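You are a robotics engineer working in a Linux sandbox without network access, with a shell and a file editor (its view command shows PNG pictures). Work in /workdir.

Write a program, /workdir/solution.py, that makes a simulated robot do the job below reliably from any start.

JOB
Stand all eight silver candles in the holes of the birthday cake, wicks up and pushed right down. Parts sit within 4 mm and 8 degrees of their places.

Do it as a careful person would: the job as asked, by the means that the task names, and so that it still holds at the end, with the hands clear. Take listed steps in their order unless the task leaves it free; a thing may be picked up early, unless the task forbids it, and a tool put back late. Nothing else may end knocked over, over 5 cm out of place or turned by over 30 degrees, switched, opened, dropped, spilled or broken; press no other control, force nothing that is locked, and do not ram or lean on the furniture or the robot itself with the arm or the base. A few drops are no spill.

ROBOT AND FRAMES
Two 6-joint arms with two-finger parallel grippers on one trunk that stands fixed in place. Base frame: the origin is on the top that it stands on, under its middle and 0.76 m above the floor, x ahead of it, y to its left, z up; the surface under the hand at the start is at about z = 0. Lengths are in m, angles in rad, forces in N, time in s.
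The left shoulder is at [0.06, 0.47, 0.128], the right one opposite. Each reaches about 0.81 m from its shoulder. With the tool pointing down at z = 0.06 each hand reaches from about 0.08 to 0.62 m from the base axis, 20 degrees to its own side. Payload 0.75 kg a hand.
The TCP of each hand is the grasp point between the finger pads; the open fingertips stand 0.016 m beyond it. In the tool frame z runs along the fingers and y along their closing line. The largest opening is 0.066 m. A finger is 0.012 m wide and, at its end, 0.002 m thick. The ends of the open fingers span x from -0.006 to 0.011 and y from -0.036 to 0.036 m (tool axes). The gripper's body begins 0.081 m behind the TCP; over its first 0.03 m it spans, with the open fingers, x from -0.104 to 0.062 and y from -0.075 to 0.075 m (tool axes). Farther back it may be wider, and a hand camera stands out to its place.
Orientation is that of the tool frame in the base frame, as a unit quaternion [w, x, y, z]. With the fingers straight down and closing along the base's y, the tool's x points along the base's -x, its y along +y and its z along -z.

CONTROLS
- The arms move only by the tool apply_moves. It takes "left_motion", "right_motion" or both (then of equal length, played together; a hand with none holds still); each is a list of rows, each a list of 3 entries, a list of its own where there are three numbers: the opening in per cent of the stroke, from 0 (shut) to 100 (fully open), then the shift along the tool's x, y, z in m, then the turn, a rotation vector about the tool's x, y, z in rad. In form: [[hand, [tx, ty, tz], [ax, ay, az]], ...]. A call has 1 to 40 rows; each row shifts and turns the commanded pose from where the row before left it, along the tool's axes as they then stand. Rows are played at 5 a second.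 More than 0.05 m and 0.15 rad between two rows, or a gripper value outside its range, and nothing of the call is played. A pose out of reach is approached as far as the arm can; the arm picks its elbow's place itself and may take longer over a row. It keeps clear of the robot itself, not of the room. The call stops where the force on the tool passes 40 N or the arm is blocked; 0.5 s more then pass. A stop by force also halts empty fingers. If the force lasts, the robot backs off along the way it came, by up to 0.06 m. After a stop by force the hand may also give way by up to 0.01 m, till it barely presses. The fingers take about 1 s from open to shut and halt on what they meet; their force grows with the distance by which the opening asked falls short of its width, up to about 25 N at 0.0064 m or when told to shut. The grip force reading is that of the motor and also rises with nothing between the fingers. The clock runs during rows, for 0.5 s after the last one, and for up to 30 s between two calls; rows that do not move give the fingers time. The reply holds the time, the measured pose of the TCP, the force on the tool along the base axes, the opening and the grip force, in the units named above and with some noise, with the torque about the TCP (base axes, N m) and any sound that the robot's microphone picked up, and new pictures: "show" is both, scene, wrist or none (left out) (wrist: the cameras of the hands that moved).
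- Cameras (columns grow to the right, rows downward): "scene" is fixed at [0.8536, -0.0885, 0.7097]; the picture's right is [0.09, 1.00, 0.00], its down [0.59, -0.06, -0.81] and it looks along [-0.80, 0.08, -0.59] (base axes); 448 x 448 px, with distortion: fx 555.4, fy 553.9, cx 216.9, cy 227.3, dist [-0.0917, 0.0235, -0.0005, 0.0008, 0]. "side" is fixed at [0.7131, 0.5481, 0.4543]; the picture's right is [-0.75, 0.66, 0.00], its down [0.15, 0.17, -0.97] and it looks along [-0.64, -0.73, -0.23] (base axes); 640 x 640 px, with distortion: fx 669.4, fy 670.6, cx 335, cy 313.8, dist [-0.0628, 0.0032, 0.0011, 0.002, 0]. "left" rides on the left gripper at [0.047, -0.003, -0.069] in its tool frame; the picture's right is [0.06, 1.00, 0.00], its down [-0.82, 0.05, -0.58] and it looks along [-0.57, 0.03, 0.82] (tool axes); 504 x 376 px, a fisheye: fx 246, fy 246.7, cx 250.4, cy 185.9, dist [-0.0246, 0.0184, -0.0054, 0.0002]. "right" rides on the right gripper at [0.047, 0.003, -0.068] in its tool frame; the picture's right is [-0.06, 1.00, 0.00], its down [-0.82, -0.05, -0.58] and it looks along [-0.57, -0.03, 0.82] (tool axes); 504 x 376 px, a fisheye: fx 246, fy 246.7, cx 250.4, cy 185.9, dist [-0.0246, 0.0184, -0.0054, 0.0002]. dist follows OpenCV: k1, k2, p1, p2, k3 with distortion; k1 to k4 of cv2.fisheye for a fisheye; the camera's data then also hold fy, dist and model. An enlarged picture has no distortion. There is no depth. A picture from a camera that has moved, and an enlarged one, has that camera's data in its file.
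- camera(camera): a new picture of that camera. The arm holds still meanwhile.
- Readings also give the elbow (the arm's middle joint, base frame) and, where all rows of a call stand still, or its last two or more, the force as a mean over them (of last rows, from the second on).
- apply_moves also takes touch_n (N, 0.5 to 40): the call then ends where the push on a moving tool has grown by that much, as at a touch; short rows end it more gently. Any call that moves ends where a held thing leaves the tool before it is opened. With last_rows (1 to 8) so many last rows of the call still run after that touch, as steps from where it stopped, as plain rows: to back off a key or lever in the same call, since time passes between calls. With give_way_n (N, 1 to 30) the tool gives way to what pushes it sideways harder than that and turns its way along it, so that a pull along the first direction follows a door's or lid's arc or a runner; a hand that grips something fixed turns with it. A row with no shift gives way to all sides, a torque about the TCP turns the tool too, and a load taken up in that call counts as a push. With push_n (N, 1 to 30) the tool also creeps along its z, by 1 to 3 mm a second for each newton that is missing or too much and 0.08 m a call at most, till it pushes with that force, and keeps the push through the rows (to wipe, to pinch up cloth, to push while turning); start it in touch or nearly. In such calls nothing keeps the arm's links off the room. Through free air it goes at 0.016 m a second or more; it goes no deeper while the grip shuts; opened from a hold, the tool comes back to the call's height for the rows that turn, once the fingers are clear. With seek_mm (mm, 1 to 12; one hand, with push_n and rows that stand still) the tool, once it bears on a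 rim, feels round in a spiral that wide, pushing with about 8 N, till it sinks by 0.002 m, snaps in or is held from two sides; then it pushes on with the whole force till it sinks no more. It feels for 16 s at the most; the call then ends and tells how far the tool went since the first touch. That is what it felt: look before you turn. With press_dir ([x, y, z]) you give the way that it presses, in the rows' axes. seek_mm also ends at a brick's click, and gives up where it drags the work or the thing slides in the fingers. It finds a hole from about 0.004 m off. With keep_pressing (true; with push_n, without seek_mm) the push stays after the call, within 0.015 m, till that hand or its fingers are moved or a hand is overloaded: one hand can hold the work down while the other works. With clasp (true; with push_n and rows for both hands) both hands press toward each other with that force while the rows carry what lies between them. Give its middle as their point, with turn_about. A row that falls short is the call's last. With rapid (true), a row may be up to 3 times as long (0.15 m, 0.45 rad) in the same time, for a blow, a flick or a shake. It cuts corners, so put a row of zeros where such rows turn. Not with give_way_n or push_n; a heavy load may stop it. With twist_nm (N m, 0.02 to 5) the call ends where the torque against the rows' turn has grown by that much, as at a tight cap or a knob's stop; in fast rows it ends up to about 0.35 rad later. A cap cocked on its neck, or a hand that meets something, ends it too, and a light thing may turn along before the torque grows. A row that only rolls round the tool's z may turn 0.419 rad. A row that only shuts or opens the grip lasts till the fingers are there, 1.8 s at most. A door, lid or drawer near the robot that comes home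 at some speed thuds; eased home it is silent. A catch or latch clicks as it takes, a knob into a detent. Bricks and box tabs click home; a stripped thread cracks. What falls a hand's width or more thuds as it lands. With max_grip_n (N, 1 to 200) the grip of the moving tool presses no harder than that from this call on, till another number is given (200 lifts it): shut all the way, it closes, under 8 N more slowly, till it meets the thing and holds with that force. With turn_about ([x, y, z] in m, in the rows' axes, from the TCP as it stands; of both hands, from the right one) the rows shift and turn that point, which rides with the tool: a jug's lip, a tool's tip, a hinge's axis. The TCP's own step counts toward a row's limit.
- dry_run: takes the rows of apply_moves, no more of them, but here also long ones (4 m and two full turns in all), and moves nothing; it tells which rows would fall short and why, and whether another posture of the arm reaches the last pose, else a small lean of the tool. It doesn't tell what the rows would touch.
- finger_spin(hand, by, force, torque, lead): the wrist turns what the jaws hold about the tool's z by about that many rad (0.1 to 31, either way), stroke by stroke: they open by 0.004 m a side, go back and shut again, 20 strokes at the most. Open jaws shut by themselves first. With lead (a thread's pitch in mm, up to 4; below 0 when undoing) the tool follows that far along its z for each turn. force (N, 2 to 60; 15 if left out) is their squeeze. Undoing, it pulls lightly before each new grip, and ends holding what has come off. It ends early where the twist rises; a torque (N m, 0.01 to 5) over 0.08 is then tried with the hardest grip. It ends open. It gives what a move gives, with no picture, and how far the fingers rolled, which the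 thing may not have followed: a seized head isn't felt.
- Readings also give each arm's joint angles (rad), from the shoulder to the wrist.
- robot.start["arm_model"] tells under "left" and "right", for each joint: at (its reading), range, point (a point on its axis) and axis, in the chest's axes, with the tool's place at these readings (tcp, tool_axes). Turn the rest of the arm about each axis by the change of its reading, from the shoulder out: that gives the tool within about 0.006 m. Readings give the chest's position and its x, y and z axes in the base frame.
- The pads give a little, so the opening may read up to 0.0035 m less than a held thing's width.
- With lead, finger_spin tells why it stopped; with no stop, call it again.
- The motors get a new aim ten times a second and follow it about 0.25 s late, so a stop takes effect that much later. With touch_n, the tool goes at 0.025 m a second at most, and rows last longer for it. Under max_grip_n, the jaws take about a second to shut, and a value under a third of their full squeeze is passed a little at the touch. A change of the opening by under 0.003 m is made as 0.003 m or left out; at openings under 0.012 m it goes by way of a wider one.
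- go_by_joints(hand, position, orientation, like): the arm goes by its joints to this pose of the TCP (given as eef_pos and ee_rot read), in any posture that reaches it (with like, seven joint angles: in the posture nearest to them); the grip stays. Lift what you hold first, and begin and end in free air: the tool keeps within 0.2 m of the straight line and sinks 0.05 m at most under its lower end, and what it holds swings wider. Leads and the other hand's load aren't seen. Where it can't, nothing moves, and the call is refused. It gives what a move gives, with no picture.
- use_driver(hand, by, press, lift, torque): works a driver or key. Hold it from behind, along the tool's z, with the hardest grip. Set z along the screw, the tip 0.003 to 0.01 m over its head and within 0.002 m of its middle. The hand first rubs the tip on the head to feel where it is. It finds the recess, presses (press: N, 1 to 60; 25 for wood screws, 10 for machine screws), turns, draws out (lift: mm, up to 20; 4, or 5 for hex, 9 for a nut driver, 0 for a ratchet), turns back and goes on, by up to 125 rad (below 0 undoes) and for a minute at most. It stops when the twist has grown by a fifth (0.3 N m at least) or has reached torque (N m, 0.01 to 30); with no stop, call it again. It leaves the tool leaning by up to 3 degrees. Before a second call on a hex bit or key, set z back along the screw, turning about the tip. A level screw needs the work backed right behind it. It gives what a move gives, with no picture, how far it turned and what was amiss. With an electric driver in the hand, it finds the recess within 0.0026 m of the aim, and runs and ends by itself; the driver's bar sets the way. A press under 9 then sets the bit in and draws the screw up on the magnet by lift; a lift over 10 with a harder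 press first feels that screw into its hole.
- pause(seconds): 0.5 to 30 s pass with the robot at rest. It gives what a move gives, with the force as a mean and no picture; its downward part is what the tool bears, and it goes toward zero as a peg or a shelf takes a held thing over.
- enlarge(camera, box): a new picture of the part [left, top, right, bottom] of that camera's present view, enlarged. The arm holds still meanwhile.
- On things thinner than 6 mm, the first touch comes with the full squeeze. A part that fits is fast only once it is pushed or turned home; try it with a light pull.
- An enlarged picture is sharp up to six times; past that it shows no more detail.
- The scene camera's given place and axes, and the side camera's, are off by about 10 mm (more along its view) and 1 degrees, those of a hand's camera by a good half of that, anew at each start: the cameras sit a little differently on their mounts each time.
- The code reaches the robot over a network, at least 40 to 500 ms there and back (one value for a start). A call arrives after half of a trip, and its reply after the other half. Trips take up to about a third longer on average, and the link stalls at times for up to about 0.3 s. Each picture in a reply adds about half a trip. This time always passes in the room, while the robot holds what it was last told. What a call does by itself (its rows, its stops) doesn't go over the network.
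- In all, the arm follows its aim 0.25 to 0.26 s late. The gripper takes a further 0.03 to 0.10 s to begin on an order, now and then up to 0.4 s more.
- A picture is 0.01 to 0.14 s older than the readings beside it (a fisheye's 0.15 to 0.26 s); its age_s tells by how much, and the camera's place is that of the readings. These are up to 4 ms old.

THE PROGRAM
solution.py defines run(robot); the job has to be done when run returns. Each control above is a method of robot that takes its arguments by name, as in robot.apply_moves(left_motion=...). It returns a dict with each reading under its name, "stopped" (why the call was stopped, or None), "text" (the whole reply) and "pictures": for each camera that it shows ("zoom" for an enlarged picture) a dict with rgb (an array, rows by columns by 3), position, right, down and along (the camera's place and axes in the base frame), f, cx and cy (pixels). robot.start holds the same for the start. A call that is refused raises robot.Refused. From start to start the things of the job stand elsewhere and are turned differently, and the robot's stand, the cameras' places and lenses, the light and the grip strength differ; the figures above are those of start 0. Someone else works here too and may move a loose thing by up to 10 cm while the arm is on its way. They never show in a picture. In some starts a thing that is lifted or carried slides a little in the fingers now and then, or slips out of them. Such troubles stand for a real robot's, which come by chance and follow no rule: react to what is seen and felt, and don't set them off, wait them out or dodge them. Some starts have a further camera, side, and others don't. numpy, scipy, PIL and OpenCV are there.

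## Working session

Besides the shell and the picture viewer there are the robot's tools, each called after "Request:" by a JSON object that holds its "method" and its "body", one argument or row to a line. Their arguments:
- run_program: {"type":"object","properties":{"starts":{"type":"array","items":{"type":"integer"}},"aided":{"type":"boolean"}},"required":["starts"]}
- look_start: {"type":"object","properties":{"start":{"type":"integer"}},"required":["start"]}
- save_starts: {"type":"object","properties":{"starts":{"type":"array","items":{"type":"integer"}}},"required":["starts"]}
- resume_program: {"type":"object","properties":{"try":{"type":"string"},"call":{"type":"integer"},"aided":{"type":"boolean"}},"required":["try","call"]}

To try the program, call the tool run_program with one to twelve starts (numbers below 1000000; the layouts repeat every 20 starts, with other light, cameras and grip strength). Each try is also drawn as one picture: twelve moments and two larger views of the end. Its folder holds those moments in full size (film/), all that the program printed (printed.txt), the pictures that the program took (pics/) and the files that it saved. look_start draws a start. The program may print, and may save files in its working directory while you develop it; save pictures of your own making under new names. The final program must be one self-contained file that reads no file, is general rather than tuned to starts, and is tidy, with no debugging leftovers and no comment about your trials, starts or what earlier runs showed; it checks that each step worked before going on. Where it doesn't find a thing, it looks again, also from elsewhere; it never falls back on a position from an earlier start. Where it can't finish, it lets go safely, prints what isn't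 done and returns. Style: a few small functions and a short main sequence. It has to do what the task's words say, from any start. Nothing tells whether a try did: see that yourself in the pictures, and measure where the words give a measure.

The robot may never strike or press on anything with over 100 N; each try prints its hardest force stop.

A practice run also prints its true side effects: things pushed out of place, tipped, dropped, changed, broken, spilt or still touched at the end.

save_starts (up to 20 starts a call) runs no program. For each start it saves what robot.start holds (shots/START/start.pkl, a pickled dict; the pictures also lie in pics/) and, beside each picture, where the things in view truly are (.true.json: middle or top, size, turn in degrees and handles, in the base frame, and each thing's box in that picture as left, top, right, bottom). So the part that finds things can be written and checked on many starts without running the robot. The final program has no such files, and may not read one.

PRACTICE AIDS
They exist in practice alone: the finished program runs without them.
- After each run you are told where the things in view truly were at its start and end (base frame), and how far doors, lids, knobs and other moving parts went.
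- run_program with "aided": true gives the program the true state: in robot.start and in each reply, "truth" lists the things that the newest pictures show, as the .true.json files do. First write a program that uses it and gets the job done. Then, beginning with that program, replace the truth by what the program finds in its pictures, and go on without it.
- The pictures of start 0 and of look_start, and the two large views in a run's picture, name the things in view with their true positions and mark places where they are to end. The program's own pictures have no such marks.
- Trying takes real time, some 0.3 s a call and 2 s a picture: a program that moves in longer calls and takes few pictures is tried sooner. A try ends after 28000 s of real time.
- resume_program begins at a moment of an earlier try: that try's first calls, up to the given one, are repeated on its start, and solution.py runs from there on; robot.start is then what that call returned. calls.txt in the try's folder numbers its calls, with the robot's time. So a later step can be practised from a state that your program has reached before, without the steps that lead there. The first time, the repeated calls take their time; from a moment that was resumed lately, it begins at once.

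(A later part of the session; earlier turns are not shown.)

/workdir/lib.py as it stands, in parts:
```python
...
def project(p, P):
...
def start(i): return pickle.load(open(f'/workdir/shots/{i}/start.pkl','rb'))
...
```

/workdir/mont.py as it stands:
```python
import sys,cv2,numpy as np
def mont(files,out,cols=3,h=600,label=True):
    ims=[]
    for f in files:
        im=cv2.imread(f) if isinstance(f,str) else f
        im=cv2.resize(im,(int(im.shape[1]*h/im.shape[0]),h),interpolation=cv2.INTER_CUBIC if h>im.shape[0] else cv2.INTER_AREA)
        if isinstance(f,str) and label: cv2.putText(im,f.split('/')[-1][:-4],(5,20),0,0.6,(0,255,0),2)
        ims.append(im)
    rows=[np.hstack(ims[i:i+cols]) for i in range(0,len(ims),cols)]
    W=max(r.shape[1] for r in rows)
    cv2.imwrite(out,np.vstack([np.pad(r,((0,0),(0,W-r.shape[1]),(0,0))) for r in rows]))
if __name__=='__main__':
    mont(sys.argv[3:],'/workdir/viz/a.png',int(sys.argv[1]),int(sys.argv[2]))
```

View /workdir/viz/a.png

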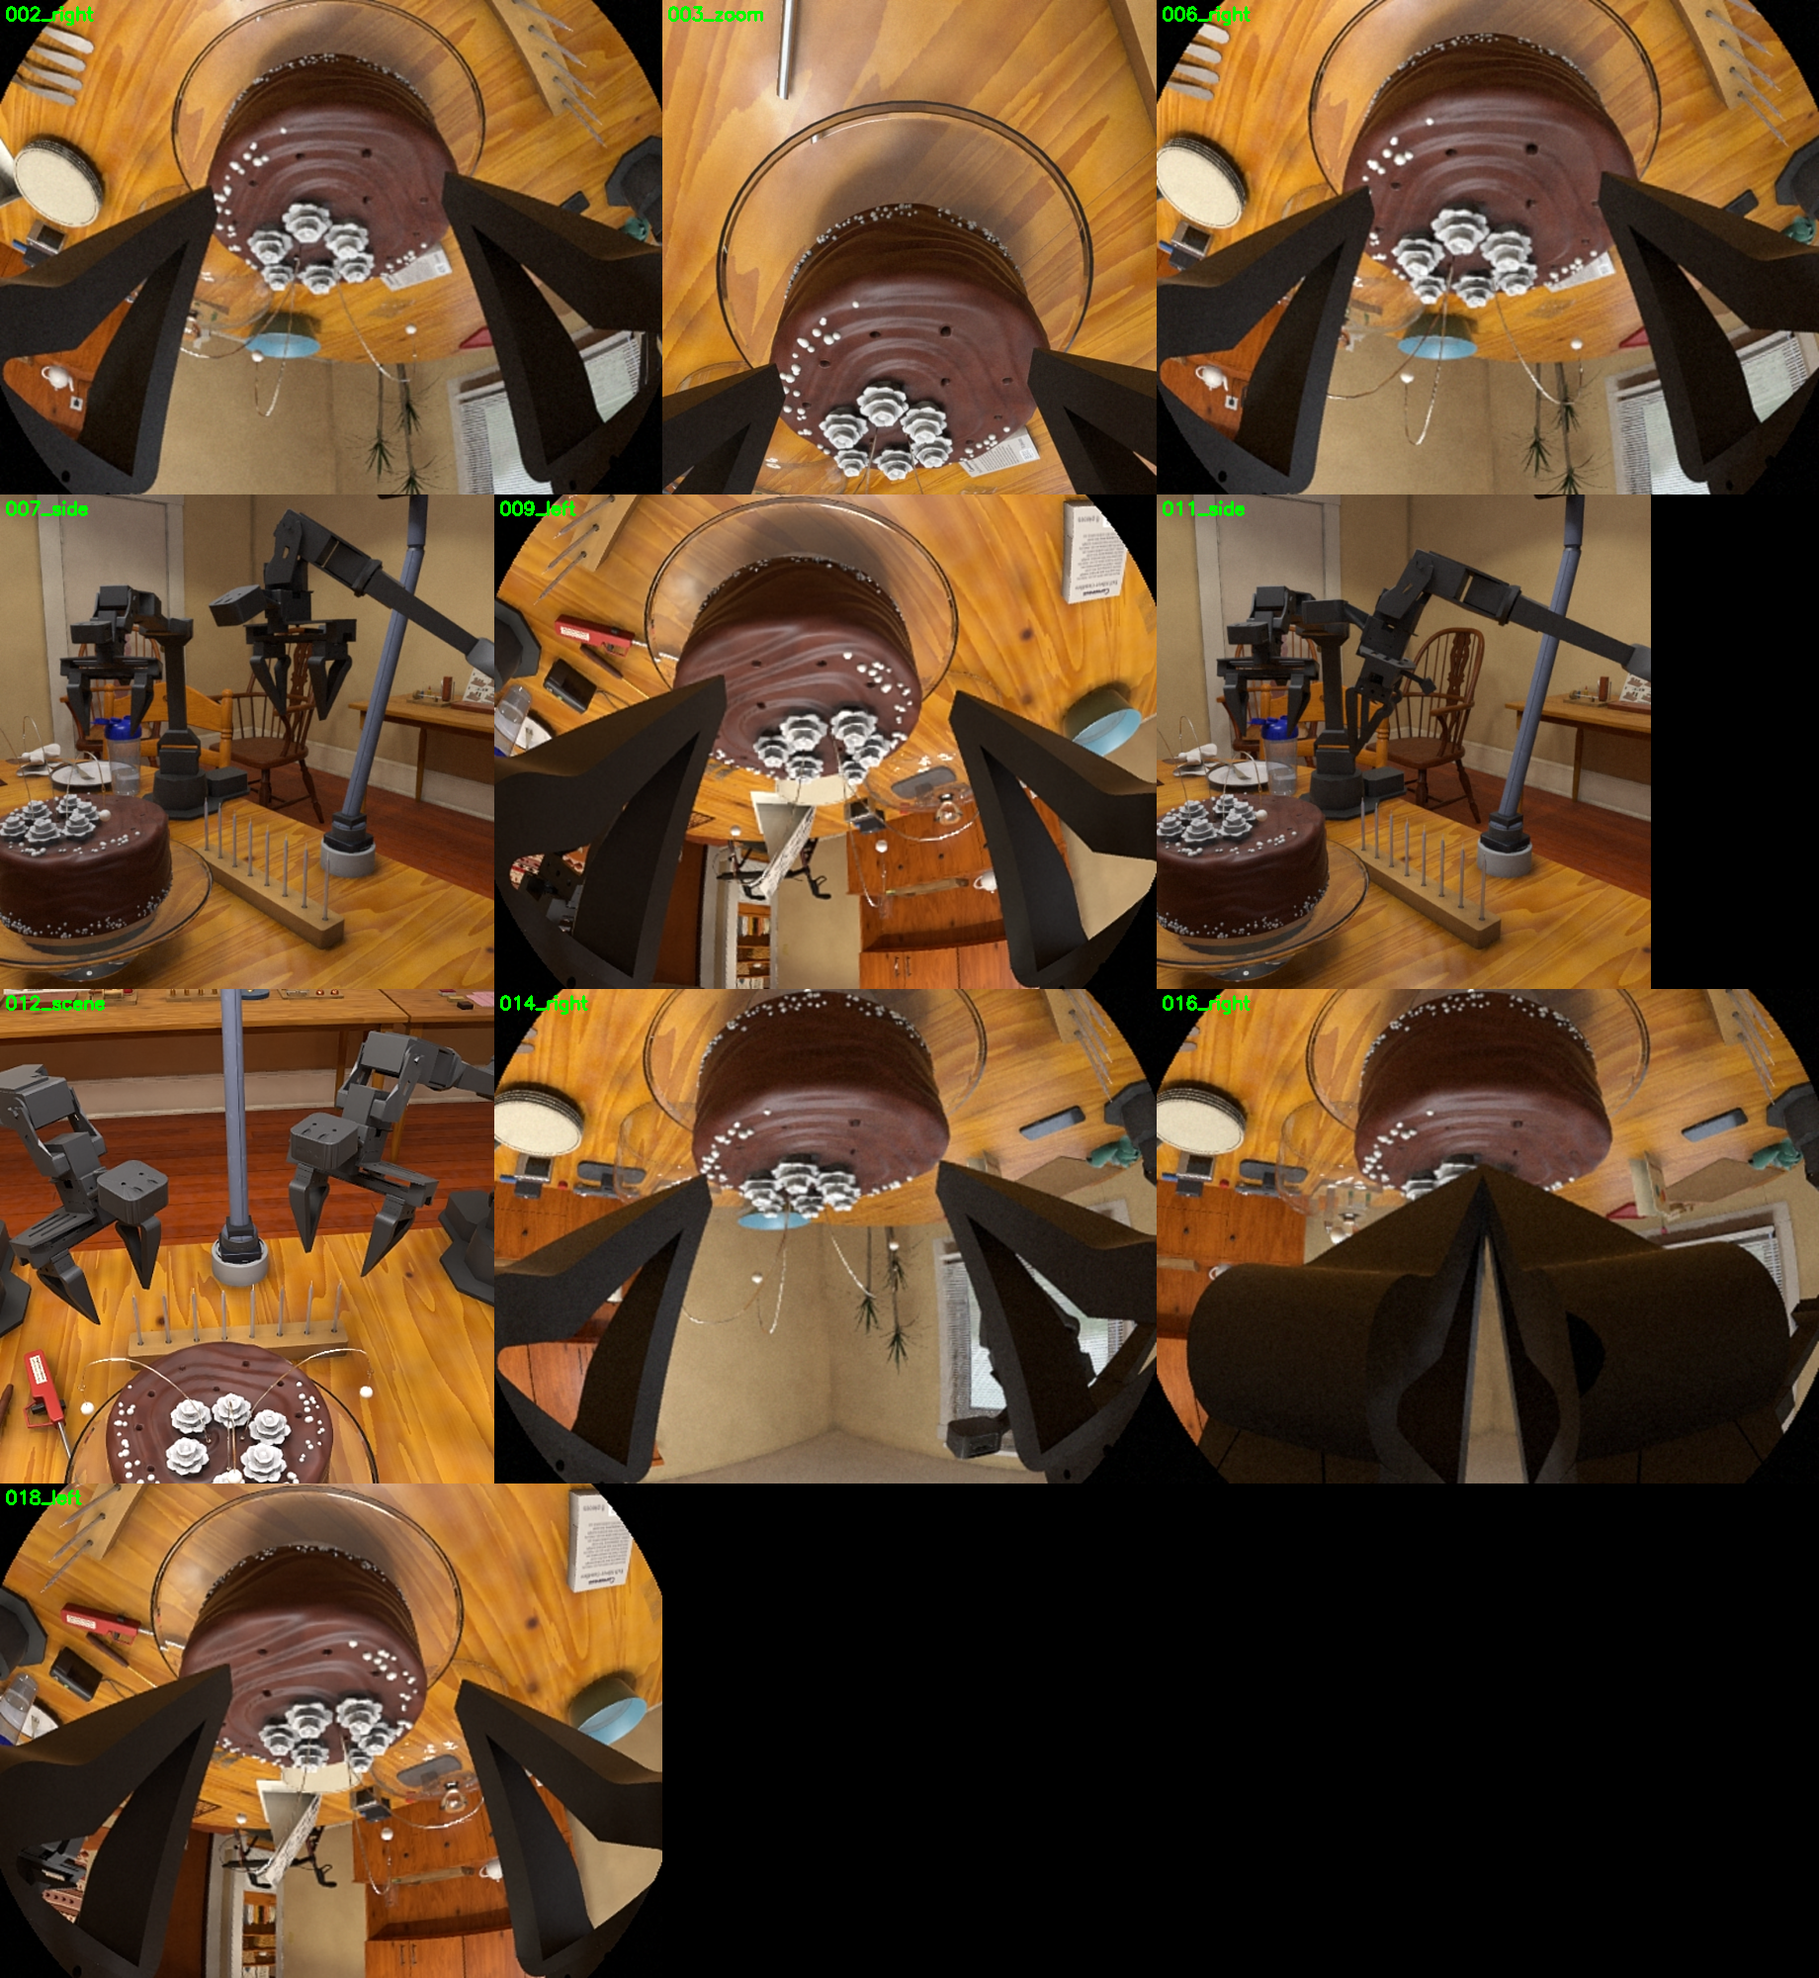

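```bash
cd /workdir; cat > solution.py <<'EOF'
import sys,os
sys.path.insert(0,'/workdir')
from dev import *
from lib import project
def run(robot):
    log=[]
    T=robot.start['truth']
    pk=[t for t in T if 'pick' in t['name'] and t['yaw']==90][0]
    c=np.array([0.47,pk['centre'][1]-0.08,0.2])
    for cam in ['scene','side']:
        p=robot.start['pictures'][cam]
        for cc,half in [(c,0.125),(c+[0.03,0,0.06],0.17)]:
            uv=project(p,cc); h=half*p['f']/np.linalg.norm(cc-p['position'])
            n=p['rgb'].shape[0]
            box=[int(max(0,uv[0]-h)),int(max(0,uv[1]-h)),int(min(n,uv[0]+h)),int(min(n,uv[1]+h))]
            try:
                r=robot.enlarge(camera=cam,box=box); print(box,r['text'])
                z=r['pictures']['zoom']; z['position']=z['position']-[0.47,c[1],0]; z['name']=cam
                log.append(z)
            except robot.Refused as e: print(box,e)
    pickle.dump(log,open('log.pkl','wb'))
EOF
```

```text
(no output)
```

Request:
{"method": "run_program", "body": {
  "starts": [5,9,12,14,8,6,7,11,16,10,17,3],
  "aided": true
}}

```text
start 5: the program ran to its end; ended at 1 s after 4 calls; force stops 0; side effects: none; picture: runs/004_start5/film.png
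truly, at the start (base frame, m): silver birthday candle middle [0.137, 0.081, 0.072], turned -161.0 degrees; silver birthday candle middle [0.151, 0.042, 0.072], turned -161.0 degrees; silver birthday candle middle [0.165, 0.002, 0.072], turned -161.0 degrees; silver birthday candle middle [0.179, -0.037, 0.072], turned -161.0 degrees; silver birthday candle middle [0.193, -0.077, 0.072], turned -161.0 degrees; silver birthday candle middle [0.207, -0.117, 0.072], turned -161.0 degrees; silver birthday candle middle [0.221, -0.156, 0.072], turned -161.0 degrees; silver birthday candle middle [0.235, -0.196, 0.072], turned -161.0 degrees; pearl cake pick middle [0.496, -0.138, 0.242], turned -90.0 degrees; chocolate birthday cake middle [0.47, -0.07, 0.157], turned 0.0 degrees; pearl cake pick middle [0.561, -0.066, 0.252], turned 0.0 degrees; pearl cake pick middle [0.496, 0.01, 0.237], turned 90.0 degrees; greeting card middle [0.501, 0.52, 0.074], turned -85.0 degrees; black mobile phone middle [0.29, 0.44, 0.005], turned -80.0 degrees; phone side button middle [0.324, 0.408, 0.005], slid to -0.0 (shut 0.0, open 0.001); glass cake stand middle [0.47, -0.07, 0.053], turned 180.0 degrees
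truly, at the end (base frame, m): silver birthday candle middle [0.137, 0.081, 0.072], turned -161.0 degrees; silver birthday candle middle [0.151, 0.042, 0.072], turned -161.0 degrees; silver birthday candle middle [0.165, 0.002, 0.072], turned -161.0 degrees; silver birthday candle middle [0.179, -0.037, 0.072], turned -161.0 degrees; silver birthday candle middle [0.193, -0.077, 0.072], turned -161.0 degrees; silver birthday candle middle [0.207, -0.117, 0.072], turned -161.0 degrees; silver birthday candle middle [0.221, -0.156, 0.072], turned -161.0 degrees; silver birthday candle middle [0.235, -0.196, 0.072], turned -161.0 degrees; pearl cake pick middle [0.496, -0.138, 0.242], turned -90.0 degrees; chocolate birthday cake middle [0.47, -0.07, 0.157], turned 0.0 degrees; pearl cake pick middle [0.561, -0.066, 0.252], turned 0.0 degrees; pearl cake pick middle [0.496, 0.01, 0.237], turned 90.0 degrees; greeting card middle [0.501, 0.52, 0.074], turned -85.0 degrees; black mobile phone middle [0.29, 0.44, 0.005], turned -80.0 degrees; phone side button middle [0.324, 0.408, 0.005], slid to -0.0 (shut 0.0, open 0.001); glass cake stand middle [0.47, -0.07, 0.053], turned 180.0 degrees
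truly, parts that move: phone side button slides from 0 (shut) to 1 (open) mm: -0 at the start, -0 to -0 on the way, -0 at the end
[84, 291, 220, 427] 3.13 times; it has an f, cx and cy of its own
[50, 261, 253, 448] 2.12 times; it has an f, cx and cy of its own
[69, 298, 229, 458] 3.94 times; it has an f, cx and cy of its own
[15, 233, 238, 456] 2.82 times; it has an f, cx and cy of its own

start 9: the program ran to its end; ended at 1 s after 4 calls; force stops 0; side effects: none; picture: runs/004_start9/film.png
truly, at the start (base frame, m): silver birthday candle middle [0.216, 0.06, 0.072], turned 167.0 degrees; silver birthday candle middle [0.207, 0.019, 0.072], turned 167.0 degrees; silver birthday candle middle [0.198, -0.022, 0.072], turned 167.0 degrees; silver birthday candle middle [0.188, -0.063, 0.072], turned 167.0 degrees; silver birthday candle middle [0.179, -0.104, 0.072], turned 167.0 degrees; silver birthday candle middle [0.17, -0.144, 0.072], turned 167.0 degrees; silver birthday candle middle [0.16, -0.185, 0.072], turned 167.0 degrees; silver birthday candle middle [0.151, -0.226, 0.072], turned 167.0 degrees; pearl cake pick middle [0.496, -0.188, 0.242], turned -90.0 degrees; chocolate birthday cake middle [0.47, -0.12, 0.157], turned 0.0 degrees; greeting card middle [0.501, 0.47, 0.074], turned -85.0 degrees; pearl cake pick middle [0.496, -0.04, 0.237], turned 90.0 degrees; black mobile phone middle [0.29, 0.39, 0.005], turned -80.0 degrees; pearl cake pick middle [0.561, -0.116, 0.252], turned 0.0 degrees; phone side button middle [0.324, 0.358, 0.005], slid to -0.0 (shut 0.0, open 0.001); lighter safety slide middle [0.285, -0.33, 0.011], slid to -0.0 (shut 0.0, open 0.008)
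truly, at the end (base frame, m): silver birthday candle middle [0.216, 0.06, 0.072], turned 167.0 degrees; silver birthday candle middle [0.207, 0.019, 0.072], turned 167.0 degrees; silver birthday candle middle [0.198, -0.022, 0.072], turned 167.0 degrees; silver birthday candle middle [0.188, -0.063, 0.072], turned 167.0 degrees; silver birthday candle middle [0.179, -0.104, 0.072], turned 167.0 degrees; silver birthday candle middle [0.17, -0.144, 0.072], turned 167.0 degrees; silver birthday candle middle [0.16, -0.185, 0.072], turned 167.0 degrees; silver birthday candle middle [0.151, -0.226, 0.072], turned 167.0 degrees; pearl cake pick middle [0.496, -0.188, 0.242], turned -90.0 degrees; chocolate birthday cake middle [0.47, -0.12, 0.157], turned 0.0 degrees; greeting card middle [0.501, 0.47, 0.074], turned -85.0 degrees; pearl cake pick middle [0.496, -0.04, 0.237], turned 90.0 degrees; black mobile phone middle [0.29, 0.39, 0.005], turned -80.0 degrees; pearl cake pick middle [0.561, -0.116, 0.252], turned 0.0 degrees; phone side button middle [0.324, 0.358, 0.005], slid to -0.0 (shut 0.0, open 0.001); lighter safety slide middle [0.285, -0.33, 0.011], slid to -0.0 (shut 0.0, open 0.008)
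truly, parts that move: phone side button slides from 0 (shut) to 1 (open) mm: -0 at the start, -0 to -0 on the way, -0 at the end; lighter safety slide slides from 0 (shut) to 8 (open) mm: -0 at the start, -0 to -0 on the way, -0 at the end
[95, 287, 243, 435] 2.90 times; it has an f, cx and cy of its own
[64, 251, 286, 448] 1.95 times; it has an f, cx and cy of its own
[422, 230, 601, 409] 3.54 times; it has an f, cx and cy of its own
[399, 153, 638, 392] 2.64 times; it has an f, cx and cy of its own

start 12: the program ran to its end; ended at 1 s after 4 calls; force stops 0; side effects: none; picture: runs/004_start12/film.png
truly, at the start (base frame, m): silver birthday candle middle [0.236, 0.195, 0.072], turned -180.0 degrees; silver birthday candle middle [0.236, 0.153, 0.072], turned -180.0 degrees; silver birthday candle middle [0.236, 0.111, 0.072], turned -180.0 degrees; silver birthday candle middle [0.236, 0.069, 0.072], turned -180.0 degrees; silver birthday candle middle [0.236, 0.027, 0.072], turned -180.0 degrees; silver birthday candle middle [0.237, -0.015, 0.072], turned -180.0 degrees; silver birthday candle middle [0.237, -0.057, 0.072], turned -180.0 degrees; silver birthday candle middle [0.237, -0.099, 0.072], turned -180.0 degrees; blue flip cap middle [0.172, -0.621, 0.197], turned to 170.0 degrees (shut 0.0, open 170.0); pearl cake pick middle [0.496, 0.011, 0.237], turned 90.0 degrees; camera power button middle [0.242, -0.448, 0.06], slid to -0.0 (shut 0.0, open 0.002); camera shutter button middle [0.218, -0.441, 0.06], slid to -0.0 (shut 0.0, open 0.002); blue shaker lid middle [0.124, -0.629, 0.179], turned 180.0 degrees; black compact camera middle [0.25, -0.45, 0.03], turned -15.0 degrees; camera battery flap middle [0.2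, -0.437, 0.029], turned to 0.0 degrees (shut 0.0, open 110.0); camera wrist strap middle [0.359, -0.472, 0.002]
truly, at the end (base frame, m): silver birthday candle middle [0.236, 0.195, 0.072], turned -180.0 degrees; silver birthday candle middle [0.236, 0.153, 0.072], turned -180.0 degrees; silver birthday candle middle [0.236, 0.111, 0.072], turned -180.0 degrees; silver birthday candle middle [0.236, 0.069, 0.072], turned -180.0 degrees; silver birthday candle middle [0.236, 0.027, 0.072], turned -180.0 degrees; silver birthday candle middle [0.237, -0.015, 0.072], turned -180.0 degrees; silver birthday candle middle [0.237, -0.057, 0.072], turned -180.0 degrees; silver birthday candle middle [0.237, -0.099, 0.072], turned -180.0 degrees; blue flip cap middle [0.172, -0.621, 0.197], turned to 170.0 degrees (shut 0.0, open 170.0); pearl cake pick middle [0.496, 0.011, 0.237], turned 90.0 degrees; camera power button middle [0.242, -0.448, 0.06], slid to -0.0 (shut 0.0, open 0.002); camera shutter button middle [0.218, -0.441, 0.06], slid to -0.0 (shut 0.0, open 0.002); blue shaker lid middle [0.124, -0.629, 0.179], turned 180.0 degrees; black compact camera middle [0.25, -0.45, 0.03], turned -15.0 degrees; camera battery flap middle [0.2, -0.437, 0.029], turned to 0.0 degrees (shut 0.0, open 110.0); camera wrist strap middle [0.359, -0.472, 0.002]
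truly, parts that move: blue flip cap turns from 0 (shut) to 170 (open) degrees: 170 at the start, 170 to 170 on the way, 170 at the end; camera power button slides from 0 (shut) to 2 (open) mm: -0 at the start, -0 to -0 on the way, -0 at the end; camera shutter button slides from 0 (shut) to 2 (open) mm: -0 at the start, -0 to -0 on the way, -0 at the end; camera battery flap turns from 0 (shut) to 110 (open) degrees: 0 at the start, 0 to 0 on the way, 0 at the end
[218, 269, 345, 396] 3.40 times; it has an f, cx and cy of its own
[196, 237, 385, 426] 2.27 times; it has an f, cx and cy of its own
[102, 215, 298, 412] 3.23 times; it has an f, cx and cy of its own
[51, 132, 315, 396] 2.38 times; it has an f, cx and cy of its own

start 14: the program ran to its end; ended at 1 s after 4 calls; force stops 0; side effects: none; picture: runs/004_start14/film.png
truly, at the start (base frame, m): silver birthday candle middle [0.253, 0.096, 0.072], turned 160.0 degrees; silver birthday candle middle [0.238, 0.056, 0.072], turned 160.0 degrees; silver birthday candle middle [0.224, 0.017, 0.072], turned 160.0 degrees; silver birthday candle middle [0.209, -0.022, 0.072], turned 160.0 degrees; silver birthday candle middle [0.194, -0.062, 0.072], turned 160.0 degrees; silver birthday candle middle [0.18, -0.101, 0.072], turned 160.0 degrees; silver birthday candle middle [0.165, -0.141, 0.072], turned 160.0 degrees; silver birthday candle middle [0.151, -0.18, 0.072], turned 160.0 degrees; pearl cake pick middle [0.496, -0.138, 0.242], turned -90.0 degrees; pearl cake pick middle [0.496, 0.011, 0.237], turned 90.0 degrees; chocolate birthday cake middle [0.47, -0.07, 0.157], turned 0.0 degrees; pearl cake pick middle [0.561, -0.066, 0.252], turned 0.0 degrees; greeting card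 middle [0.501, 0.52, 0.074], turned -85.0 degrees; black mobile phone middle [0.29, 0.44, 0.005], turned -80.0 degrees; phone side button middle [0.324, 0.408, 0.005], slid to -0.0 (shut 0.0, open 0.001); wooden candle block middle [0.202, -0.042, 0.016], turned -110.0 degrees
truly, at the end (base frame, m): silver birthday candle middle [0.253, 0.096, 0.072], turned 160.0 degrees; silver birthday candle middle [0.238, 0.056, 0.072], turned 160.0 degrees; silver birthday candle middle [0.224, 0.017, 0.072], turned 160.0 degrees; silver birthday candle middle [0.209, -0.022, 0.072], turned 160.0 degrees; silver birthday candle middle [0.194, -0.062, 0.072], turned 160.0 degrees; silver birthday candle middle [0.18, -0.101, 0.072], turned 160.0 degrees; silver birthday candle middle [0.165, -0.141, 0.072], turned 160.0 degrees; silver birthday candle middle [0.151, -0.18, 0.072], turned 160.0 degrees; pearl cake pick middle [0.496, -0.138, 0.242], turned -90.0 degrees; pearl cake pick middle [0.496, 0.011, 0.237], turned 90.0 degrees; chocolate birthday cake middle [0.47, -0.07, 0.157], turned 0.0 degrees; pearl cake pick middle [0.561, -0.066, 0.252], turned 0.0 degrees; greeting card middle [0.501, 0.52, 0.074], turned -85.0 degrees; black mobile phone middle [0.29, 0.44, 0.005], turned -80.0 degrees; phone side button middle [0.324, 0.408, 0.005], slid to -0.0 (shut 0.0, open 0.001); wooden candle block middle [0.202, -0.042, 0.016], turned -110.0 degrees
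truly, parts that move: phone side button slides from 0 (shut) to 1 (open) mm: -0 at the start, -0 to -0 on the way, -0 at the end
[23, 221, 164, 361] 3.09 times; it has an f, cx and cy of its own
[0, 177, 172, 379] 2.16 times; it has an f, cx and cy of its own
[380, 340, 640, 617] 2.26 times; it has an f, cx and cy of its own
[361, 232, 640, 638] 1.54 times; it has an f, cx and cy of its own

start 8: the program ran to its end; ended at 1 s after 4 calls; force stops 0; side effects: none; picture: runs/004_start8/film.png
truly, at the start (base frame, m): silver birthday candle middle [0.251, 0.133, 0.072], turned 166.0 degrees; silver birthday candle middle [0.241, 0.092, 0.072], turned 166.0 degrees; silver birthday candle middle [0.231, 0.051, 0.072], turned 166.0 degrees; silver birthday candle middle [0.221, 0.01, 0.072], turned 166.0 degrees; silver birthday candle middle [0.211, -0.03, 0.072], turned 166.0 degrees; silver birthday candle middle [0.201, -0.071, 0.072], turned 166.0 degrees; silver birthday candle middle [0.191, -0.112, 0.072], turned 166.0 degrees; silver birthday candle middle [0.181, -0.153, 0.072], turned 166.0 degrees; blue flip cap middle [0.172, -0.621, 0.197], turned to 170.0 degrees (shut 0.0, open 170.0); pearl cake pick middle [0.496, 0.011, 0.237], turned 90.0 degrees; camera power button middle [0.242, -0.448, 0.06], slid to -0.0 (shut 0.0, open 0.002); blue shaker lid middle [0.124, -0.629, 0.179], turned 180.0 degrees; camera shutter button middle [0.218, -0.441, 0.06], slid to -0.0 (shut 0.0, open 0.002); black compact camera middle [0.25, -0.45, 0.03], turned -15.0 degrees; camera battery flap middle [0.2, -0.437, 0.029], turned to 0.0 degrees (shut 0.0, open 110.0); camera wrist strap middle [0.359, -0.472, 0.002]
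truly, at the end (base frame, m): silver birthday candle middle [0.251, 0.133, 0.072], turned 166.0 degrees; silver birthday candle middle [0.241, 0.092, 0.072], turned 166.0 degrees; silver birthday candle middle [0.231, 0.051, 0.072], turned 166.0 degrees; silver birthday candle middle [0.221, 0.01, 0.072], turned 166.0 degrees; silver birthday candle middle [0.211, -0.03, 0.072], turned 166.0 degrees; silver birthday candle middle [0.201, -0.071, 0.072], turned 166.0 degrees; silver birthday candle middle [0.191, -0.112, 0.072], turned 166.0 degrees; silver birthday candle middle [0.181, -0.153, 0.072], turned 166.0 degrees; blue flip cap middle [0.172, -0.621, 0.197], turned to 170.0 degrees (shut 0.0, open 170.0); pearl cake pick middle [0.496, 0.011, 0.237], turned 90.0 degrees; camera power button middle [0.242, -0.448, 0.06], slid to -0.0 (shut 0.0, open 0.002); blue shaker lid middle [0.124, -0.629, 0.179], turned 180.0 degrees; camera shutter button middle [0.218, -0.441, 0.06], slid to -0.0 (shut 0.0, open 0.002); black compact camera middle [0.25, -0.45, 0.03], turned -15.0 degrees; camera battery flap middle [0.2, -0.437, 0.029], turned to 0.0 degrees (shut 0.0, open 110.0); camera wrist strap middle [0.359, -0.472, 0.002]
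truly, parts that move: blue flip cap turns from 0 (shut) to 170 (open) degrees: 170 at the start, 170 to 170 on the way, 170 at the end; camera power button slides from 0 (shut) to 2 (open) mm: -0 at the start, -0 to -0 on the way, -0 at the end; camera shutter button slides from 0 (shut) to 2 (open) mm: -0 at the start, -0 to -0 on the way, -0 at the end; camera battery flap turns from 0 (shut) to 110 (open) degrees: 0 at the start, 0 to 0 on the way, 0 at the end
[245, 260, 417, 432] 2.52 times; it has an f, cx and cy of its own
[232, 204, 448, 448] 1.78 times; it has an f, cx and cy of its own
[4, 289, 235, 520] 2.65 times; it has an f, cx and cy of its own
[0, 190, 246, 518] 1.90 times; it has an f, cx and cy of its own

start 6: the program ran to its end; ended at 2 s after 4 calls; force stops 0; side effects: none; picture: runs/004_start6/film.png
truly, at the start (base frame, m): silver birthday candle middle [0.219, 0.155, 0.072], turned -175.0 degrees; silver birthday candle middle [0.222, 0.113, 0.072], turned -175.0 degrees; silver birthday candle middle [0.225, 0.071, 0.072], turned -175.0 degrees; silver birthday candle middle [0.229, 0.029, 0.072], turned -175.0 degrees; silver birthday candle middle [0.232, -0.013, 0.072], turned -175.0 degrees; silver birthday candle middle [0.235, -0.055, 0.072], turned -175.0 degrees; silver birthday candle middle [0.239, -0.097, 0.072], turned -175.0 degrees; silver birthday candle middle [0.242, -0.138, 0.072], turned -175.0 degrees; blue flip cap middle [0.172, -0.621, 0.197], turned to 170.0 degrees (shut 0.0, open 170.0); camera power button middle [0.242, -0.448, 0.06], slid to -0.0 (shut 0.0, open 0.002); pearl cake pick middle [0.496, 0.011, 0.237], turned 90.0 degrees; blue shaker lid middle [0.124, -0.629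, 0.179], turned 180.0 degrees; camera shutter button middle [0.218, -0.441, 0.06], slid to -0.0 (shut 0.0, open 0.002); black compact camera middle [0.25, -0.45, 0.03], turned -15.0 degrees; camera battery flap middle [0.2, -0.437, 0.029], turned to 0.0 degrees (shut 0.0, open 110.0); camera wrist strap middle [0.359, -0.472, 0.002]
truly, at the end (base frame, m): silver birthday candle middle [0.219, 0.155, 0.072], turned -175.0 degrees; silver birthday candle middle [0.222, 0.113, 0.072], turned -175.0 degrees; silver birthday candle middle [0.225, 0.071, 0.072], turned -175.0 degrees; silver birthday candle middle [0.229, 0.029, 0.072], turned -175.0 degrees; silver birthday candle middle [0.232, -0.013, 0.072], turned -175.0 degrees; silver birthday candle middle [0.235, -0.055, 0.072], turned -175.0 degrees; silver birthday candle middle [0.239, -0.097, 0.072], turned -175.0 degrees; silver birthday candle middle [0.242, -0.138, 0.072], turned -175.0 degrees; blue flip cap middle [0.172, -0.621, 0.197], turned to 170.0 degrees (shut 0.0, open 170.0); camera power button middle [0.242, -0.448, 0.06], slid to -0.0 (shut 0.0, open 0.002); pearl cake pick middle [0.496, 0.011, 0.237], turned 90.0 degrees; blue shaker lid middle [0.124, -0.629, 0.179], turned 180.0 degrees; camera shutter button middle [0.218, -0.441, 0.06], slid to -0.0 (shut 0.0, open 0.002); black compact camera middle [0.25, -0.45, 0.03], turned -15.0 degrees; camera battery flap middle [0.2, -0.437, 0.029], turned to 0.0 degrees (shut 0.0, open 110.0); camera wrist strap middle [0.359, -0.472, 0.002]
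truly, parts that move: blue flip cap turns from 0 (shut) to 170 (open) degrees: 170 at the start, 170 to 170 on the way, 170 at the end; camera power button slides from 0 (shut) to 2 (open) mm: -0 at the start, -0 to -0 on the way, -0 at the end; camera shutter button slides from 0 (shut) to 2 (open) mm: -0 at the start, -0 to -0 on the way, -0 at the end; camera battery flap turns from 0 (shut) to 110 (open) degrees: 0 at the start, 0 to 0 on the way, 0 at the end
[239, 265, 386, 412] 2.93 times; it has an f, cx and cy of its own
[216, 217, 435, 436] 1.95 times; it has an f, cx and cy of its own
[14, 306, 256, 548] 2.55 times; it has an f, cx and cy of its own
[0, 209, 273, 558] 1.79 times; it has an f, cx and cy of its own

start 7: the program ran to its end; ended at 1 s after 4 calls; force stops 0; side effects: none; picture: runs/004_start7/film.png
truly, at the start (base frame, m): silver birthday candle middle [0.24, 0.1, 0.072], turned 170.0 degrees; silver birthday candle middle [0.233, 0.058, 0.072], turned 170.0 degrees; silver birthday candle middle [0.225, 0.017, 0.072], turned 170.0 degrees; silver birthday candle middle [0.218, -0.024, 0.072], turned 170.0 degrees; silver birthday candle middle [0.21, -0.066, 0.072], turned 170.0 degrees; silver birthday candle middle [0.203, -0.107, 0.072], turned 170.0 degrees; silver birthday candle middle [0.195, -0.148, 0.072], turned 170.0 degrees; silver birthday candle middle [0.188, -0.19, 0.072], turned 170.0 degrees; pearl cake pick middle [0.496, -0.138, 0.242], turned -90.0 degrees; chocolate birthday cake middle [0.47, -0.07, 0.157], turned 0.0 degrees; pearl cake pick middle [0.496, 0.011, 0.237], turned 90.0 degrees; pearl cake pick middle [0.561, -0.066, 0.252], turned 0.0 degrees; greeting card middle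 [0.501, 0.52, 0.074], turned -85.0 degrees; black mobile phone middle [0.29, 0.44, 0.005], turned -80.0 degrees; wooden candle block middle [0.214, -0.045, 0.016], turned -100.0 degrees; phone side button middle [0.324, 0.408, 0.005], slid to -0.0 (shut 0.0, open 0.001)
truly, at the end (base frame, m): silver birthday candle middle [0.24, 0.1, 0.072], turned 170.0 degrees; silver birthday candle middle [0.233, 0.058, 0.072], turned 170.0 degrees; silver birthday candle middle [0.225, 0.017, 0.072], turned 170.0 degrees; silver birthday candle middle [0.218, -0.024, 0.072], turned 170.0 degrees; silver birthday candle middle [0.21, -0.066, 0.072], turned 170.0 degrees; silver birthday candle middle [0.203, -0.107, 0.072], turned 170.0 degrees; silver birthday candle middle [0.195, -0.148, 0.072], turned 170.0 degrees; silver birthday candle middle [0.188, -0.19, 0.072], turned 170.0 degrees; pearl cake pick middle [0.496, -0.138, 0.242], turned -90.0 degrees; chocolate birthday cake middle [0.47, -0.07, 0.157], turned 0.0 degrees; pearl cake pick middle [0.496, 0.011, 0.237], turned 90.0 degrees; pearl cake pick middle [0.561, -0.066, 0.252], turned 0.0 degrees; greeting card middle [0.501, 0.52, 0.074], turned -85.0 degrees; black mobile phone middle [0.29, 0.44, 0.005], turned -80.0 degrees; wooden candle block middle [0.214, -0.045, 0.016], turned -100.0 degrees; phone side button middle [0.324, 0.408, 0.005], slid to -0.0 (shut 0.0, open 0.001)
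truly, parts that move: phone side button slides from 0 (shut) to 1 (open) mm: -0 at the start, -0 to -0 on the way, -0 at the end
[22, 262, 151, 391] 3.26 times; it has an f, cx and cy of its own
[0, 219, 169, 409] 2.24 times; it has an f, cx and cy of its own
[420, 301, 640, 543] 2.59 times; it has an f, cx and cy of its own
[411, 200, 640, 543] 1.83 times; it has an f, cx and cy of its own

start 11: the program ran to its end; ended at 2 s after 4 calls; force stops 0; side effects: none; picture: runs/004_start11/film.png
truly, at the start (base frame, m): silver birthday candle middle [0.22, 0.118, 0.072], turned -180.0 degrees; silver birthday candle middle [0.22, 0.076, 0.072], turned -180.0 degrees; silver birthday candle middle [0.22, 0.034, 0.072], turned -180.0 degrees; silver birthday candle middle [0.22, -0.008, 0.072], turned -180.0 degrees; silver birthday candle middle [0.221, -0.05, 0.072], turned -180.0 degrees; silver birthday candle middle [0.221, -0.092, 0.072], turned -180.0 degrees; silver birthday candle middle [0.221, -0.134, 0.072], turned -180.0 degrees; silver birthday candle middle [0.221, -0.176, 0.072], turned -180.0 degrees; pearl cake pick middle [0.496, -0.188, 0.242], turned -90.0 degrees; pearl cake pick middle [0.496, -0.04, 0.237], turned 90.0 degrees; chocolate birthday cake middle [0.47, -0.12, 0.157], turned 0.0 degrees; pearl cake pick middle [0.561, -0.116, 0.252], turned 0.0 degrees; glass cake stand middle [0.47, -0.12, 0.053], turned 180.0 degrees; wooden candle block middle [0.22, -0.029, 0.016], turned -90.0 degrees; lighter safety slide middle [0.285, -0.33, 0.011], slid to -0.0 (shut 0.0, open 0.008); red candle lighter middle [0.305, -0.354, 0.011], turned 20.0 degrees
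truly, at the end (base frame, m): silver birthday candle middle [0.22, 0.118, 0.072], turned -180.0 degrees; silver birthday candle middle [0.22, 0.076, 0.072], turned -180.0 degrees; silver birthday candle middle [0.22, 0.034, 0.072], turned -180.0 degrees; silver birthday candle middle [0.22, -0.008, 0.072], turned -180.0 degrees; silver birthday candle middle [0.221, -0.05, 0.072], turned -180.0 degrees; silver birthday candle middle [0.221, -0.092, 0.072], turned -180.0 degrees; silver birthday candle middle [0.221, -0.134, 0.072], turned -180.0 degrees; silver birthday candle middle [0.221, -0.176, 0.072], turned -180.0 degrees; pearl cake pick middle [0.496, -0.188, 0.242], turned -90.0 degrees; pearl cake pick middle [0.496, -0.04, 0.237], turned 90.0 degrees; chocolate birthday cake middle [0.47, -0.12, 0.157], turned 0.0 degrees; pearl cake pick middle [0.561, -0.116, 0.252], turned 0.0 degrees; glass cake stand middle [0.47, -0.12, 0.053], turned 180.0 degrees; wooden candle block middle [0.22, -0.029, 0.016], turned -90.0 degrees; lighter safety slide middle [0.285, -0.33, 0.011], slid to -0.0 (shut 0.0, open 0.008); red candle lighter middle [0.305, -0.354, 0.011], turned 20.0 degrees
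truly, parts that move: lighter safety slide slides from 0 (shut) to 8 (open) mm: -0 at the start, -0 to -0 on the way, -0 at the end
[33, 202, 151, 320] 3.72 times; it has an f, cx and cy of its own
[0, 162, 157, 329] 2.63 times; it has an f, cx and cy of its own
[423, 296, 640, 569] 2.31 times; it has an f, cx and cy of its own
[410, 179, 640, 559] 1.66 times; it has an f, cx and cy of its own

start 16: the program ran to its end; ended at 2 s after 4 calls; force stops 0; side effects: none; picture: runs/004_start16/film.png
truly, at the start (base frame, m): silver birthday candle middle [0.204, 0.186, 0.072], turned 179.0 degrees; silver birthday candle middle [0.203, 0.144, 0.072], turned 179.0 degrees; silver birthday candle middle [0.202, 0.102, 0.072], turned 179.0 degrees; silver birthday candle middle [0.202, 0.06, 0.072], turned 179.0 degrees; silver birthday candle middle [0.201, 0.018, 0.072], turned 179.0 degrees; silver birthday candle middle [0.2, -0.024, 0.072], turned 179.0 degrees; silver birthday candle middle [0.2, -0.066, 0.072], turned 179.0 degrees; silver birthday candle middle [0.199, -0.108, 0.072], turned 179.0 degrees; blue flip cap middle [0.172, -0.621, 0.197], turned to 170.0 degrees (shut 0.0, open 170.0); camera power button middle [0.242, -0.448, 0.06], slid to -0.0 (shut 0.0, open 0.002); camera shutter button middle [0.218, -0.441, 0.06], slid to -0.0 (shut 0.0, open 0.002); blue shaker lid middle [0.124, -0.629, 0.179], turned 180.0 degrees; pearl cake pick middle [0.496, 0.011, 0.237], turned 90.0 degrees; black compact camera middle [0.25, -0.45, 0.03], turned -15.0 degrees; camera battery flap middle [0.2, -0.437, 0.029], turned to 0.0 degrees (shut 0.0, open 110.0); camera wrist strap middle [0.359, -0.472, 0.002]
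truly, at the end (base frame, m): silver birthday candle middle [0.204, 0.186, 0.072], turned 179.0 degrees; silver birthday candle middle [0.203, 0.144, 0.072], turned 179.0 degrees; silver birthday candle middle [0.202, 0.102, 0.072], turned 179.0 degrees; silver birthday candle middle [0.202, 0.06, 0.072], turned 179.0 degrees; silver birthday candle middle [0.201, 0.018, 0.072], turned 179.0 degrees; silver birthday candle middle [0.2, -0.024, 0.072], turned 179.0 degrees; silver birthday candle middle [0.2, -0.066, 0.072], turned 179.0 degrees; silver birthday candle middle [0.199, -0.108, 0.072], turned 179.0 degrees; blue flip cap middle [0.172, -0.621, 0.197], turned to 170.0 degrees (shut 0.0, open 170.0); camera power button middle [0.242, -0.448, 0.06], slid to -0.0 (shut 0.0, open 0.002); camera shutter button middle [0.218, -0.441, 0.06], slid to -0.0 (shut 0.0, open 0.002); blue shaker lid middle [0.124, -0.629, 0.179], turned 180.0 degrees; pearl cake pick middle [0.496, 0.011, 0.237], turned 90.0 degrees; black compact camera middle [0.25, -0.45, 0.03], turned -15.0 degrees; camera battery flap middle [0.2, -0.437, 0.029], turned to 0.0 degrees (shut 0.0, open 110.0); camera wrist strap middle [0.359, -0.472, 0.002]
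truly, parts that move: blue flip cap turns from 0 (shut) to 170 (open) degrees: 170 at the start, 170 to 170 on the way, 170 at the end; camera power button slides from 0 (shut) to 2 (open) mm: -0 at the start, -0 to -0 on the way, -0 at the end; camera shutter button slides from 0 (shut) to 2 (open) mm: -0 at the start, -0 to -0 on the way, -0 at the end; camera battery flap turns from 0 (shut) to 110 (open) degrees: 0 at the start, 0 to 0 on the way, 0 at the end
[207, 263, 352, 408] 2.97 times; it has an f, cx and cy of its own
[179, 214, 396, 431] 1.98 times; it has an f, cx and cy of its own
[14, 301, 265, 553] 2.46 times; it has an f, cx and cy of its own
[0, 193, 286, 555] 1.73 times; it has an f, cx and cy of its own

start 10: the program ran to its end; ended at 2 s after 4 calls; force stops 0; side effects: none; picture: runs/004_start10/film.png
truly, at the start (base frame, m): silver birthday candle middle [0.236, 0.16, 0.072], turned 175.0 degrees; silver birthday candle middle [0.233, 0.118, 0.072], turned 175.0 degrees; silver birthday candle middle [0.229, 0.076, 0.072], turned 175.0 degrees; silver birthday candle middle [0.226, 0.035, 0.072], turned 175.0 degrees; silver birthday candle middle [0.222, -0.007, 0.072], turned 175.0 degrees; silver birthday candle middle [0.219, -0.049, 0.072], turned 175.0 degrees; silver birthday candle middle [0.215, -0.091, 0.072], turned 175.0 degrees; silver birthday candle middle [0.211, -0.133, 0.072], turned 175.0 degrees; blue flip cap middle [0.172, -0.621, 0.197], turned to 170.0 degrees (shut 0.0, open 170.0); pearl cake pick middle [0.496, 0.011, 0.237], turned 90.0 degrees; camera power button middle [0.242, -0.448, 0.06], slid to -0.0 (shut 0.0, open 0.002); camera shutter button middle [0.218, -0.441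, 0.06], slid to -0.0 (shut 0.0, open 0.002); blue shaker lid middle [0.124, -0.629, 0.179], turned 180.0 degrees; black compact camera middle [0.25, -0.45, 0.03], turned -15.0 degrees; camera battery flap middle [0.2, -0.437, 0.029], turned to 0.0 degrees (shut 0.0, open 110.0); camera wrist strap middle [0.359, -0.472, 0.002]
truly, at the end (base frame, m): silver birthday candle middle [0.236, 0.16, 0.072], turned 175.0 degrees; silver birthday candle middle [0.233, 0.118, 0.072], turned 175.0 degrees; silver birthday candle middle [0.229, 0.076, 0.072], turned 175.0 degrees; silver birthday candle middle [0.226, 0.035, 0.072], turned 175.0 degrees; silver birthday candle middle [0.222, -0.007, 0.072], turned 175.0 degrees; silver birthday candle middle [0.219, -0.049, 0.072], turned 175.0 degrees; silver birthday candle middle [0.215, -0.091, 0.072], turned 175.0 degrees; silver birthday candle middle [0.211, -0.133, 0.072], turned 175.0 degrees; blue flip cap middle [0.172, -0.621, 0.197], turned to 170.0 degrees (shut 0.0, open 170.0); pearl cake pick middle [0.496, 0.011, 0.237], turned 90.0 degrees; camera power button middle [0.242, -0.448, 0.06], slid to -0.0 (shut 0.0, open 0.002); camera shutter button middle [0.218, -0.441, 0.06], slid to -0.0 (shut 0.0, open 0.002); blue shaker lid middle [0.124, -0.629, 0.179], turned 180.0 degrees; black compact camera middle [0.25, -0.45, 0.03], turned -15.0 degrees; camera battery flap middle [0.2, -0.437, 0.029], turned to 0.0 degrees (shut 0.0, open 110.0); camera wrist strap middle [0.359, -0.472, 0.002]
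truly, parts that move: blue flip cap turns from 0 (shut) to 170 (open) degrees: 170 at the start, 170 to 170 on the way, 170 at the end; camera power button slides from 0 (shut) to 2 (open) mm: -0 at the start, -0 to -0 on the way, -0 at the end; camera shutter button slides from 0 (shut) to 2 (open) mm: -0 at the start, -0 to -0 on the way, -0 at the end; camera battery flap turns from 0 (shut) to 110 (open) degrees: 0 at the start, 0 to 0 on the way, 0 at the end
[238, 261, 368, 392] 3.35 times; it has an f, cx and cy of its own
[219, 220, 407, 408] 2.33 times; it has an f, cx and cy of its own
[105, 298, 321, 514] 2.93 times; it has an f, cx and cy of its own
[38, 211, 344, 517] 2.06 times; it has an f, cx and cy of its own

start 17: the program ran to its end; ended at 1 s after 4 calls; force stops 0; side effects: none; picture: runs/004_start17/film.png
truly, at the start (base frame, m): silver birthday candle middle [0.215, 0.179, 0.072], turned 178.0 degrees; silver birthday candle middle [0.213, 0.137, 0.072], turned 178.0 degrees; silver birthday candle middle [0.211, 0.095, 0.072], turned 178.0 degrees; silver birthday candle middle [0.21, 0.053, 0.072], turned 178.0 degrees; silver birthday candle middle [0.208, 0.011, 0.072], turned 178.0 degrees; silver birthday candle middle [0.207, -0.031, 0.072], turned 178.0 degrees; silver birthday candle middle [0.205, -0.073, 0.072], turned 178.0 degrees; silver birthday candle middle [0.203, -0.115, 0.072], turned 178.0 degrees; blue flip cap middle [0.172, -0.621, 0.197], turned to 170.0 degrees (shut 0.0, open 170.0); camera power button middle [0.242, -0.448, 0.06], slid to -0.0 (shut 0.0, open 0.002); blue shaker lid middle [0.124, -0.629, 0.179], turned 180.0 degrees; camera shutter button middle [0.218, -0.441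, 0.06], slid to -0.0 (shut 0.0, open 0.002); pearl cake pick middle [0.496, 0.011, 0.237], turned 90.0 degrees; black compact camera middle [0.25, -0.45, 0.03], turned -15.0 degrees; camera battery flap middle [0.2, -0.437, 0.029], turned to 0.0 degrees (shut 0.0, open 110.0); camera wrist strap middle [0.359, -0.472, 0.002]
truly, at the end (base frame, m): silver birthday candle middle [0.215, 0.179, 0.072], turned 178.0 degrees; silver birthday candle middle [0.213, 0.137, 0.072], turned 178.0 degrees; silver birthday candle middle [0.211, 0.095, 0.072], turned 178.0 degrees; silver birthday candle middle [0.21, 0.053, 0.072], turned 178.0 degrees; silver birthday candle middle [0.208, 0.011, 0.072], turned 178.0 degrees; silver birthday candle middle [0.207, -0.031, 0.072], turned 178.0 degrees; silver birthday candle middle [0.205, -0.073, 0.072], turned 178.0 degrees; silver birthday candle middle [0.203, -0.115, 0.072], turned 178.0 degrees; blue flip cap middle [0.172, -0.621, 0.197], turned to 170.0 degrees (shut 0.0, open 170.0); camera power button middle [0.242, -0.448, 0.06], slid to -0.0 (shut 0.0, open 0.002); blue shaker lid middle [0.124, -0.629, 0.179], turned 180.0 degrees; camera shutter button middle [0.218, -0.441, 0.06], slid to -0.0 (shut 0.0, open 0.002); pearl cake pick middle [0.496, 0.011, 0.237], turned 90.0 degrees; black compact camera middle [0.25, -0.45, 0.03], turned -15.0 degrees; camera battery flap middle [0.2, -0.437, 0.029], turned to 0.0 degrees (shut 0.0, open 110.0); camera wrist strap middle [0.359, -0.472, 0.002]
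truly, parts that move: blue flip cap turns from 0 (shut) to 170 (open) degrees: 170 at the start, 170 to 170 on the way, 170 at the end; camera power button slides from 0 (shut) to 2 (open) mm: -0 at the start, -0 to -0 on the way, -0 at the end; camera shutter button slides from 0 (shut) to 2 (open) mm: -0 at the start, -0 to -0 on the way, -0 at the end; camera battery flap turns from 0 (shut) to 110 (open) degrees: 0 at the start, 0 to 0 on the way, 0 at the end
[94, 115, 197, 219] 4.23 times; it has an f, cx and cy of its own
[62, 71, 206, 215] 3.02 times; it has an f, cx and cy of its own
[432, 343, 640, 572] 2.74 times; it has an f, cx and cy of its own
[413, 252, 640, 583] 1.90 times; it has an f, cx and cy of its own

start 3: the program ran to its end; ended at 1 s after 4 calls; force stops 0; side effects: none; picture: runs/004_start3/film.png
truly, at the start (base frame, m): silver birthday candle middle [0.235, 0.159, 0.072], turned -179.0 degrees; silver birthday candle middle [0.236, 0.117, 0.072], turned -179.0 degrees; silver birthday candle middle [0.236, 0.075, 0.072], turned -179.0 degrees; silver birthday candle middle [0.237, 0.033, 0.072], turned -179.0 degrees; silver birthday candle middle [0.238, -0.009, 0.072], turned -179.0 degrees; silver birthday candle middle [0.238, -0.051, 0.072], turned -179.0 degrees; silver birthday candle middle [0.239, -0.093, 0.072], turned -179.0 degrees; silver birthday candle middle [0.24, -0.135, 0.072], turned -179.0 degrees; blue flip cap middle [0.172, -0.621, 0.197], turned to 170.0 degrees (shut 0.0, open 170.0); camera power button middle [0.242, -0.448, 0.06], slid to -0.0 (shut 0.0, open 0.002); pearl cake pick middle [0.496, 0.011, 0.237], turned 90.0 degrees; camera shutter button middle [0.218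, -0.441, 0.06], slid to -0.0 (shut 0.0, open 0.002); blue shaker lid middle [0.124, -0.629, 0.179], turned 180.0 degrees; black compact camera middle [0.25, -0.45, 0.03], turned -15.0 degrees; camera battery flap middle [0.2, -0.437, 0.029], turned to 0.0 degrees (shut 0.0, open 110.0); camera wrist strap middle [0.359, -0.472, 0.002]
truly, at the end (base frame, m): silver birthday candle middle [0.235, 0.159, 0.072], turned -179.0 degrees; silver birthday candle middle [0.236, 0.117, 0.072], turned -179.0 degrees; silver birthday candle middle [0.236, 0.075, 0.072], turned -179.0 degrees; silver birthday candle middle [0.237, 0.033, 0.072], turned -179.0 degrees; silver birthday candle middle [0.238, -0.009, 0.072], turned -179.0 degrees; silver birthday candle middle [0.238, -0.051, 0.072], turned -179.0 degrees; silver birthday candle middle [0.239, -0.093, 0.072], turned -179.0 degrees; silver birthday candle middle [0.24, -0.135, 0.072], turned -179.0 degrees; blue flip cap middle [0.172, -0.621, 0.197], turned to 170.0 degrees (shut 0.0, open 170.0); camera power button middle [0.242, -0.448, 0.06], slid to -0.0 (shut 0.0, open 0.002); pearl cake pick middle [0.496, 0.011, 0.237], turned 90.0 degrees; camera shutter button middle [0.218, -0.441, 0.06], slid to -0.0 (shut 0.0, open 0.002); blue shaker lid middle [0.124, -0.629, 0.179], turned 180.0 degrees; black compact camera middle [0.25, -0.45, 0.03], turned -15.0 degrees; camera battery flap middle [0.2, -0.437, 0.029], turned to 0.0 degrees (shut 0.0, open 110.0); camera wrist strap middle [0.359, -0.472, 0.002]
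truly, parts that move: blue flip cap turns from 0 (shut) to 170 (open) degrees: 170 at the start, 170 to 170 on the way, 170 at the end; camera power button slides from 0 (shut) to 2 (open) mm: -0 at the start, -0 to -0 on the way, -0 at the end; camera shutter button slides from 0 (shut) to 2 (open) mm: -0 at the start, -0 to -0 on the way, -0 at the end; camera battery flap turns from 0 (shut) to 110 (open) degrees: 0 at the start, 0 to 0 on the way, 0 at the end
[244, 264, 391, 411] 2.92 times; it has an f, cx and cy of its own
[222, 214, 440, 432] 1.96 times; it has an f, cx and cy of its own
[12, 160, 225, 372] 2.94 times; it has an f, cx and cy of its own
[0, 67, 237, 357] 2.17 times; it has an f, cx and cy of its own
```

```bash
cd /workdir; python3 mont.py 3 640 runs/004_start9/pics/00[14]*zoom.png runs/004_start12/pics/00[14]*zoom.png runs/004_start14/pics/003*zoom.png runs/004_start7/pics/003*zoom.png; ls runs/004_start9/pics/
```

```text
000_left.json
000_left.png
000_right.json
000_right.png
000_scene.json
000_scene.png
000_side.json
000_side.png
001_zoom.json
001_zoom.png
002_zoom.json
002_zoom.png
003_zoom.json
003_zoom.png
004_zoom.json
004_zoom.png
```

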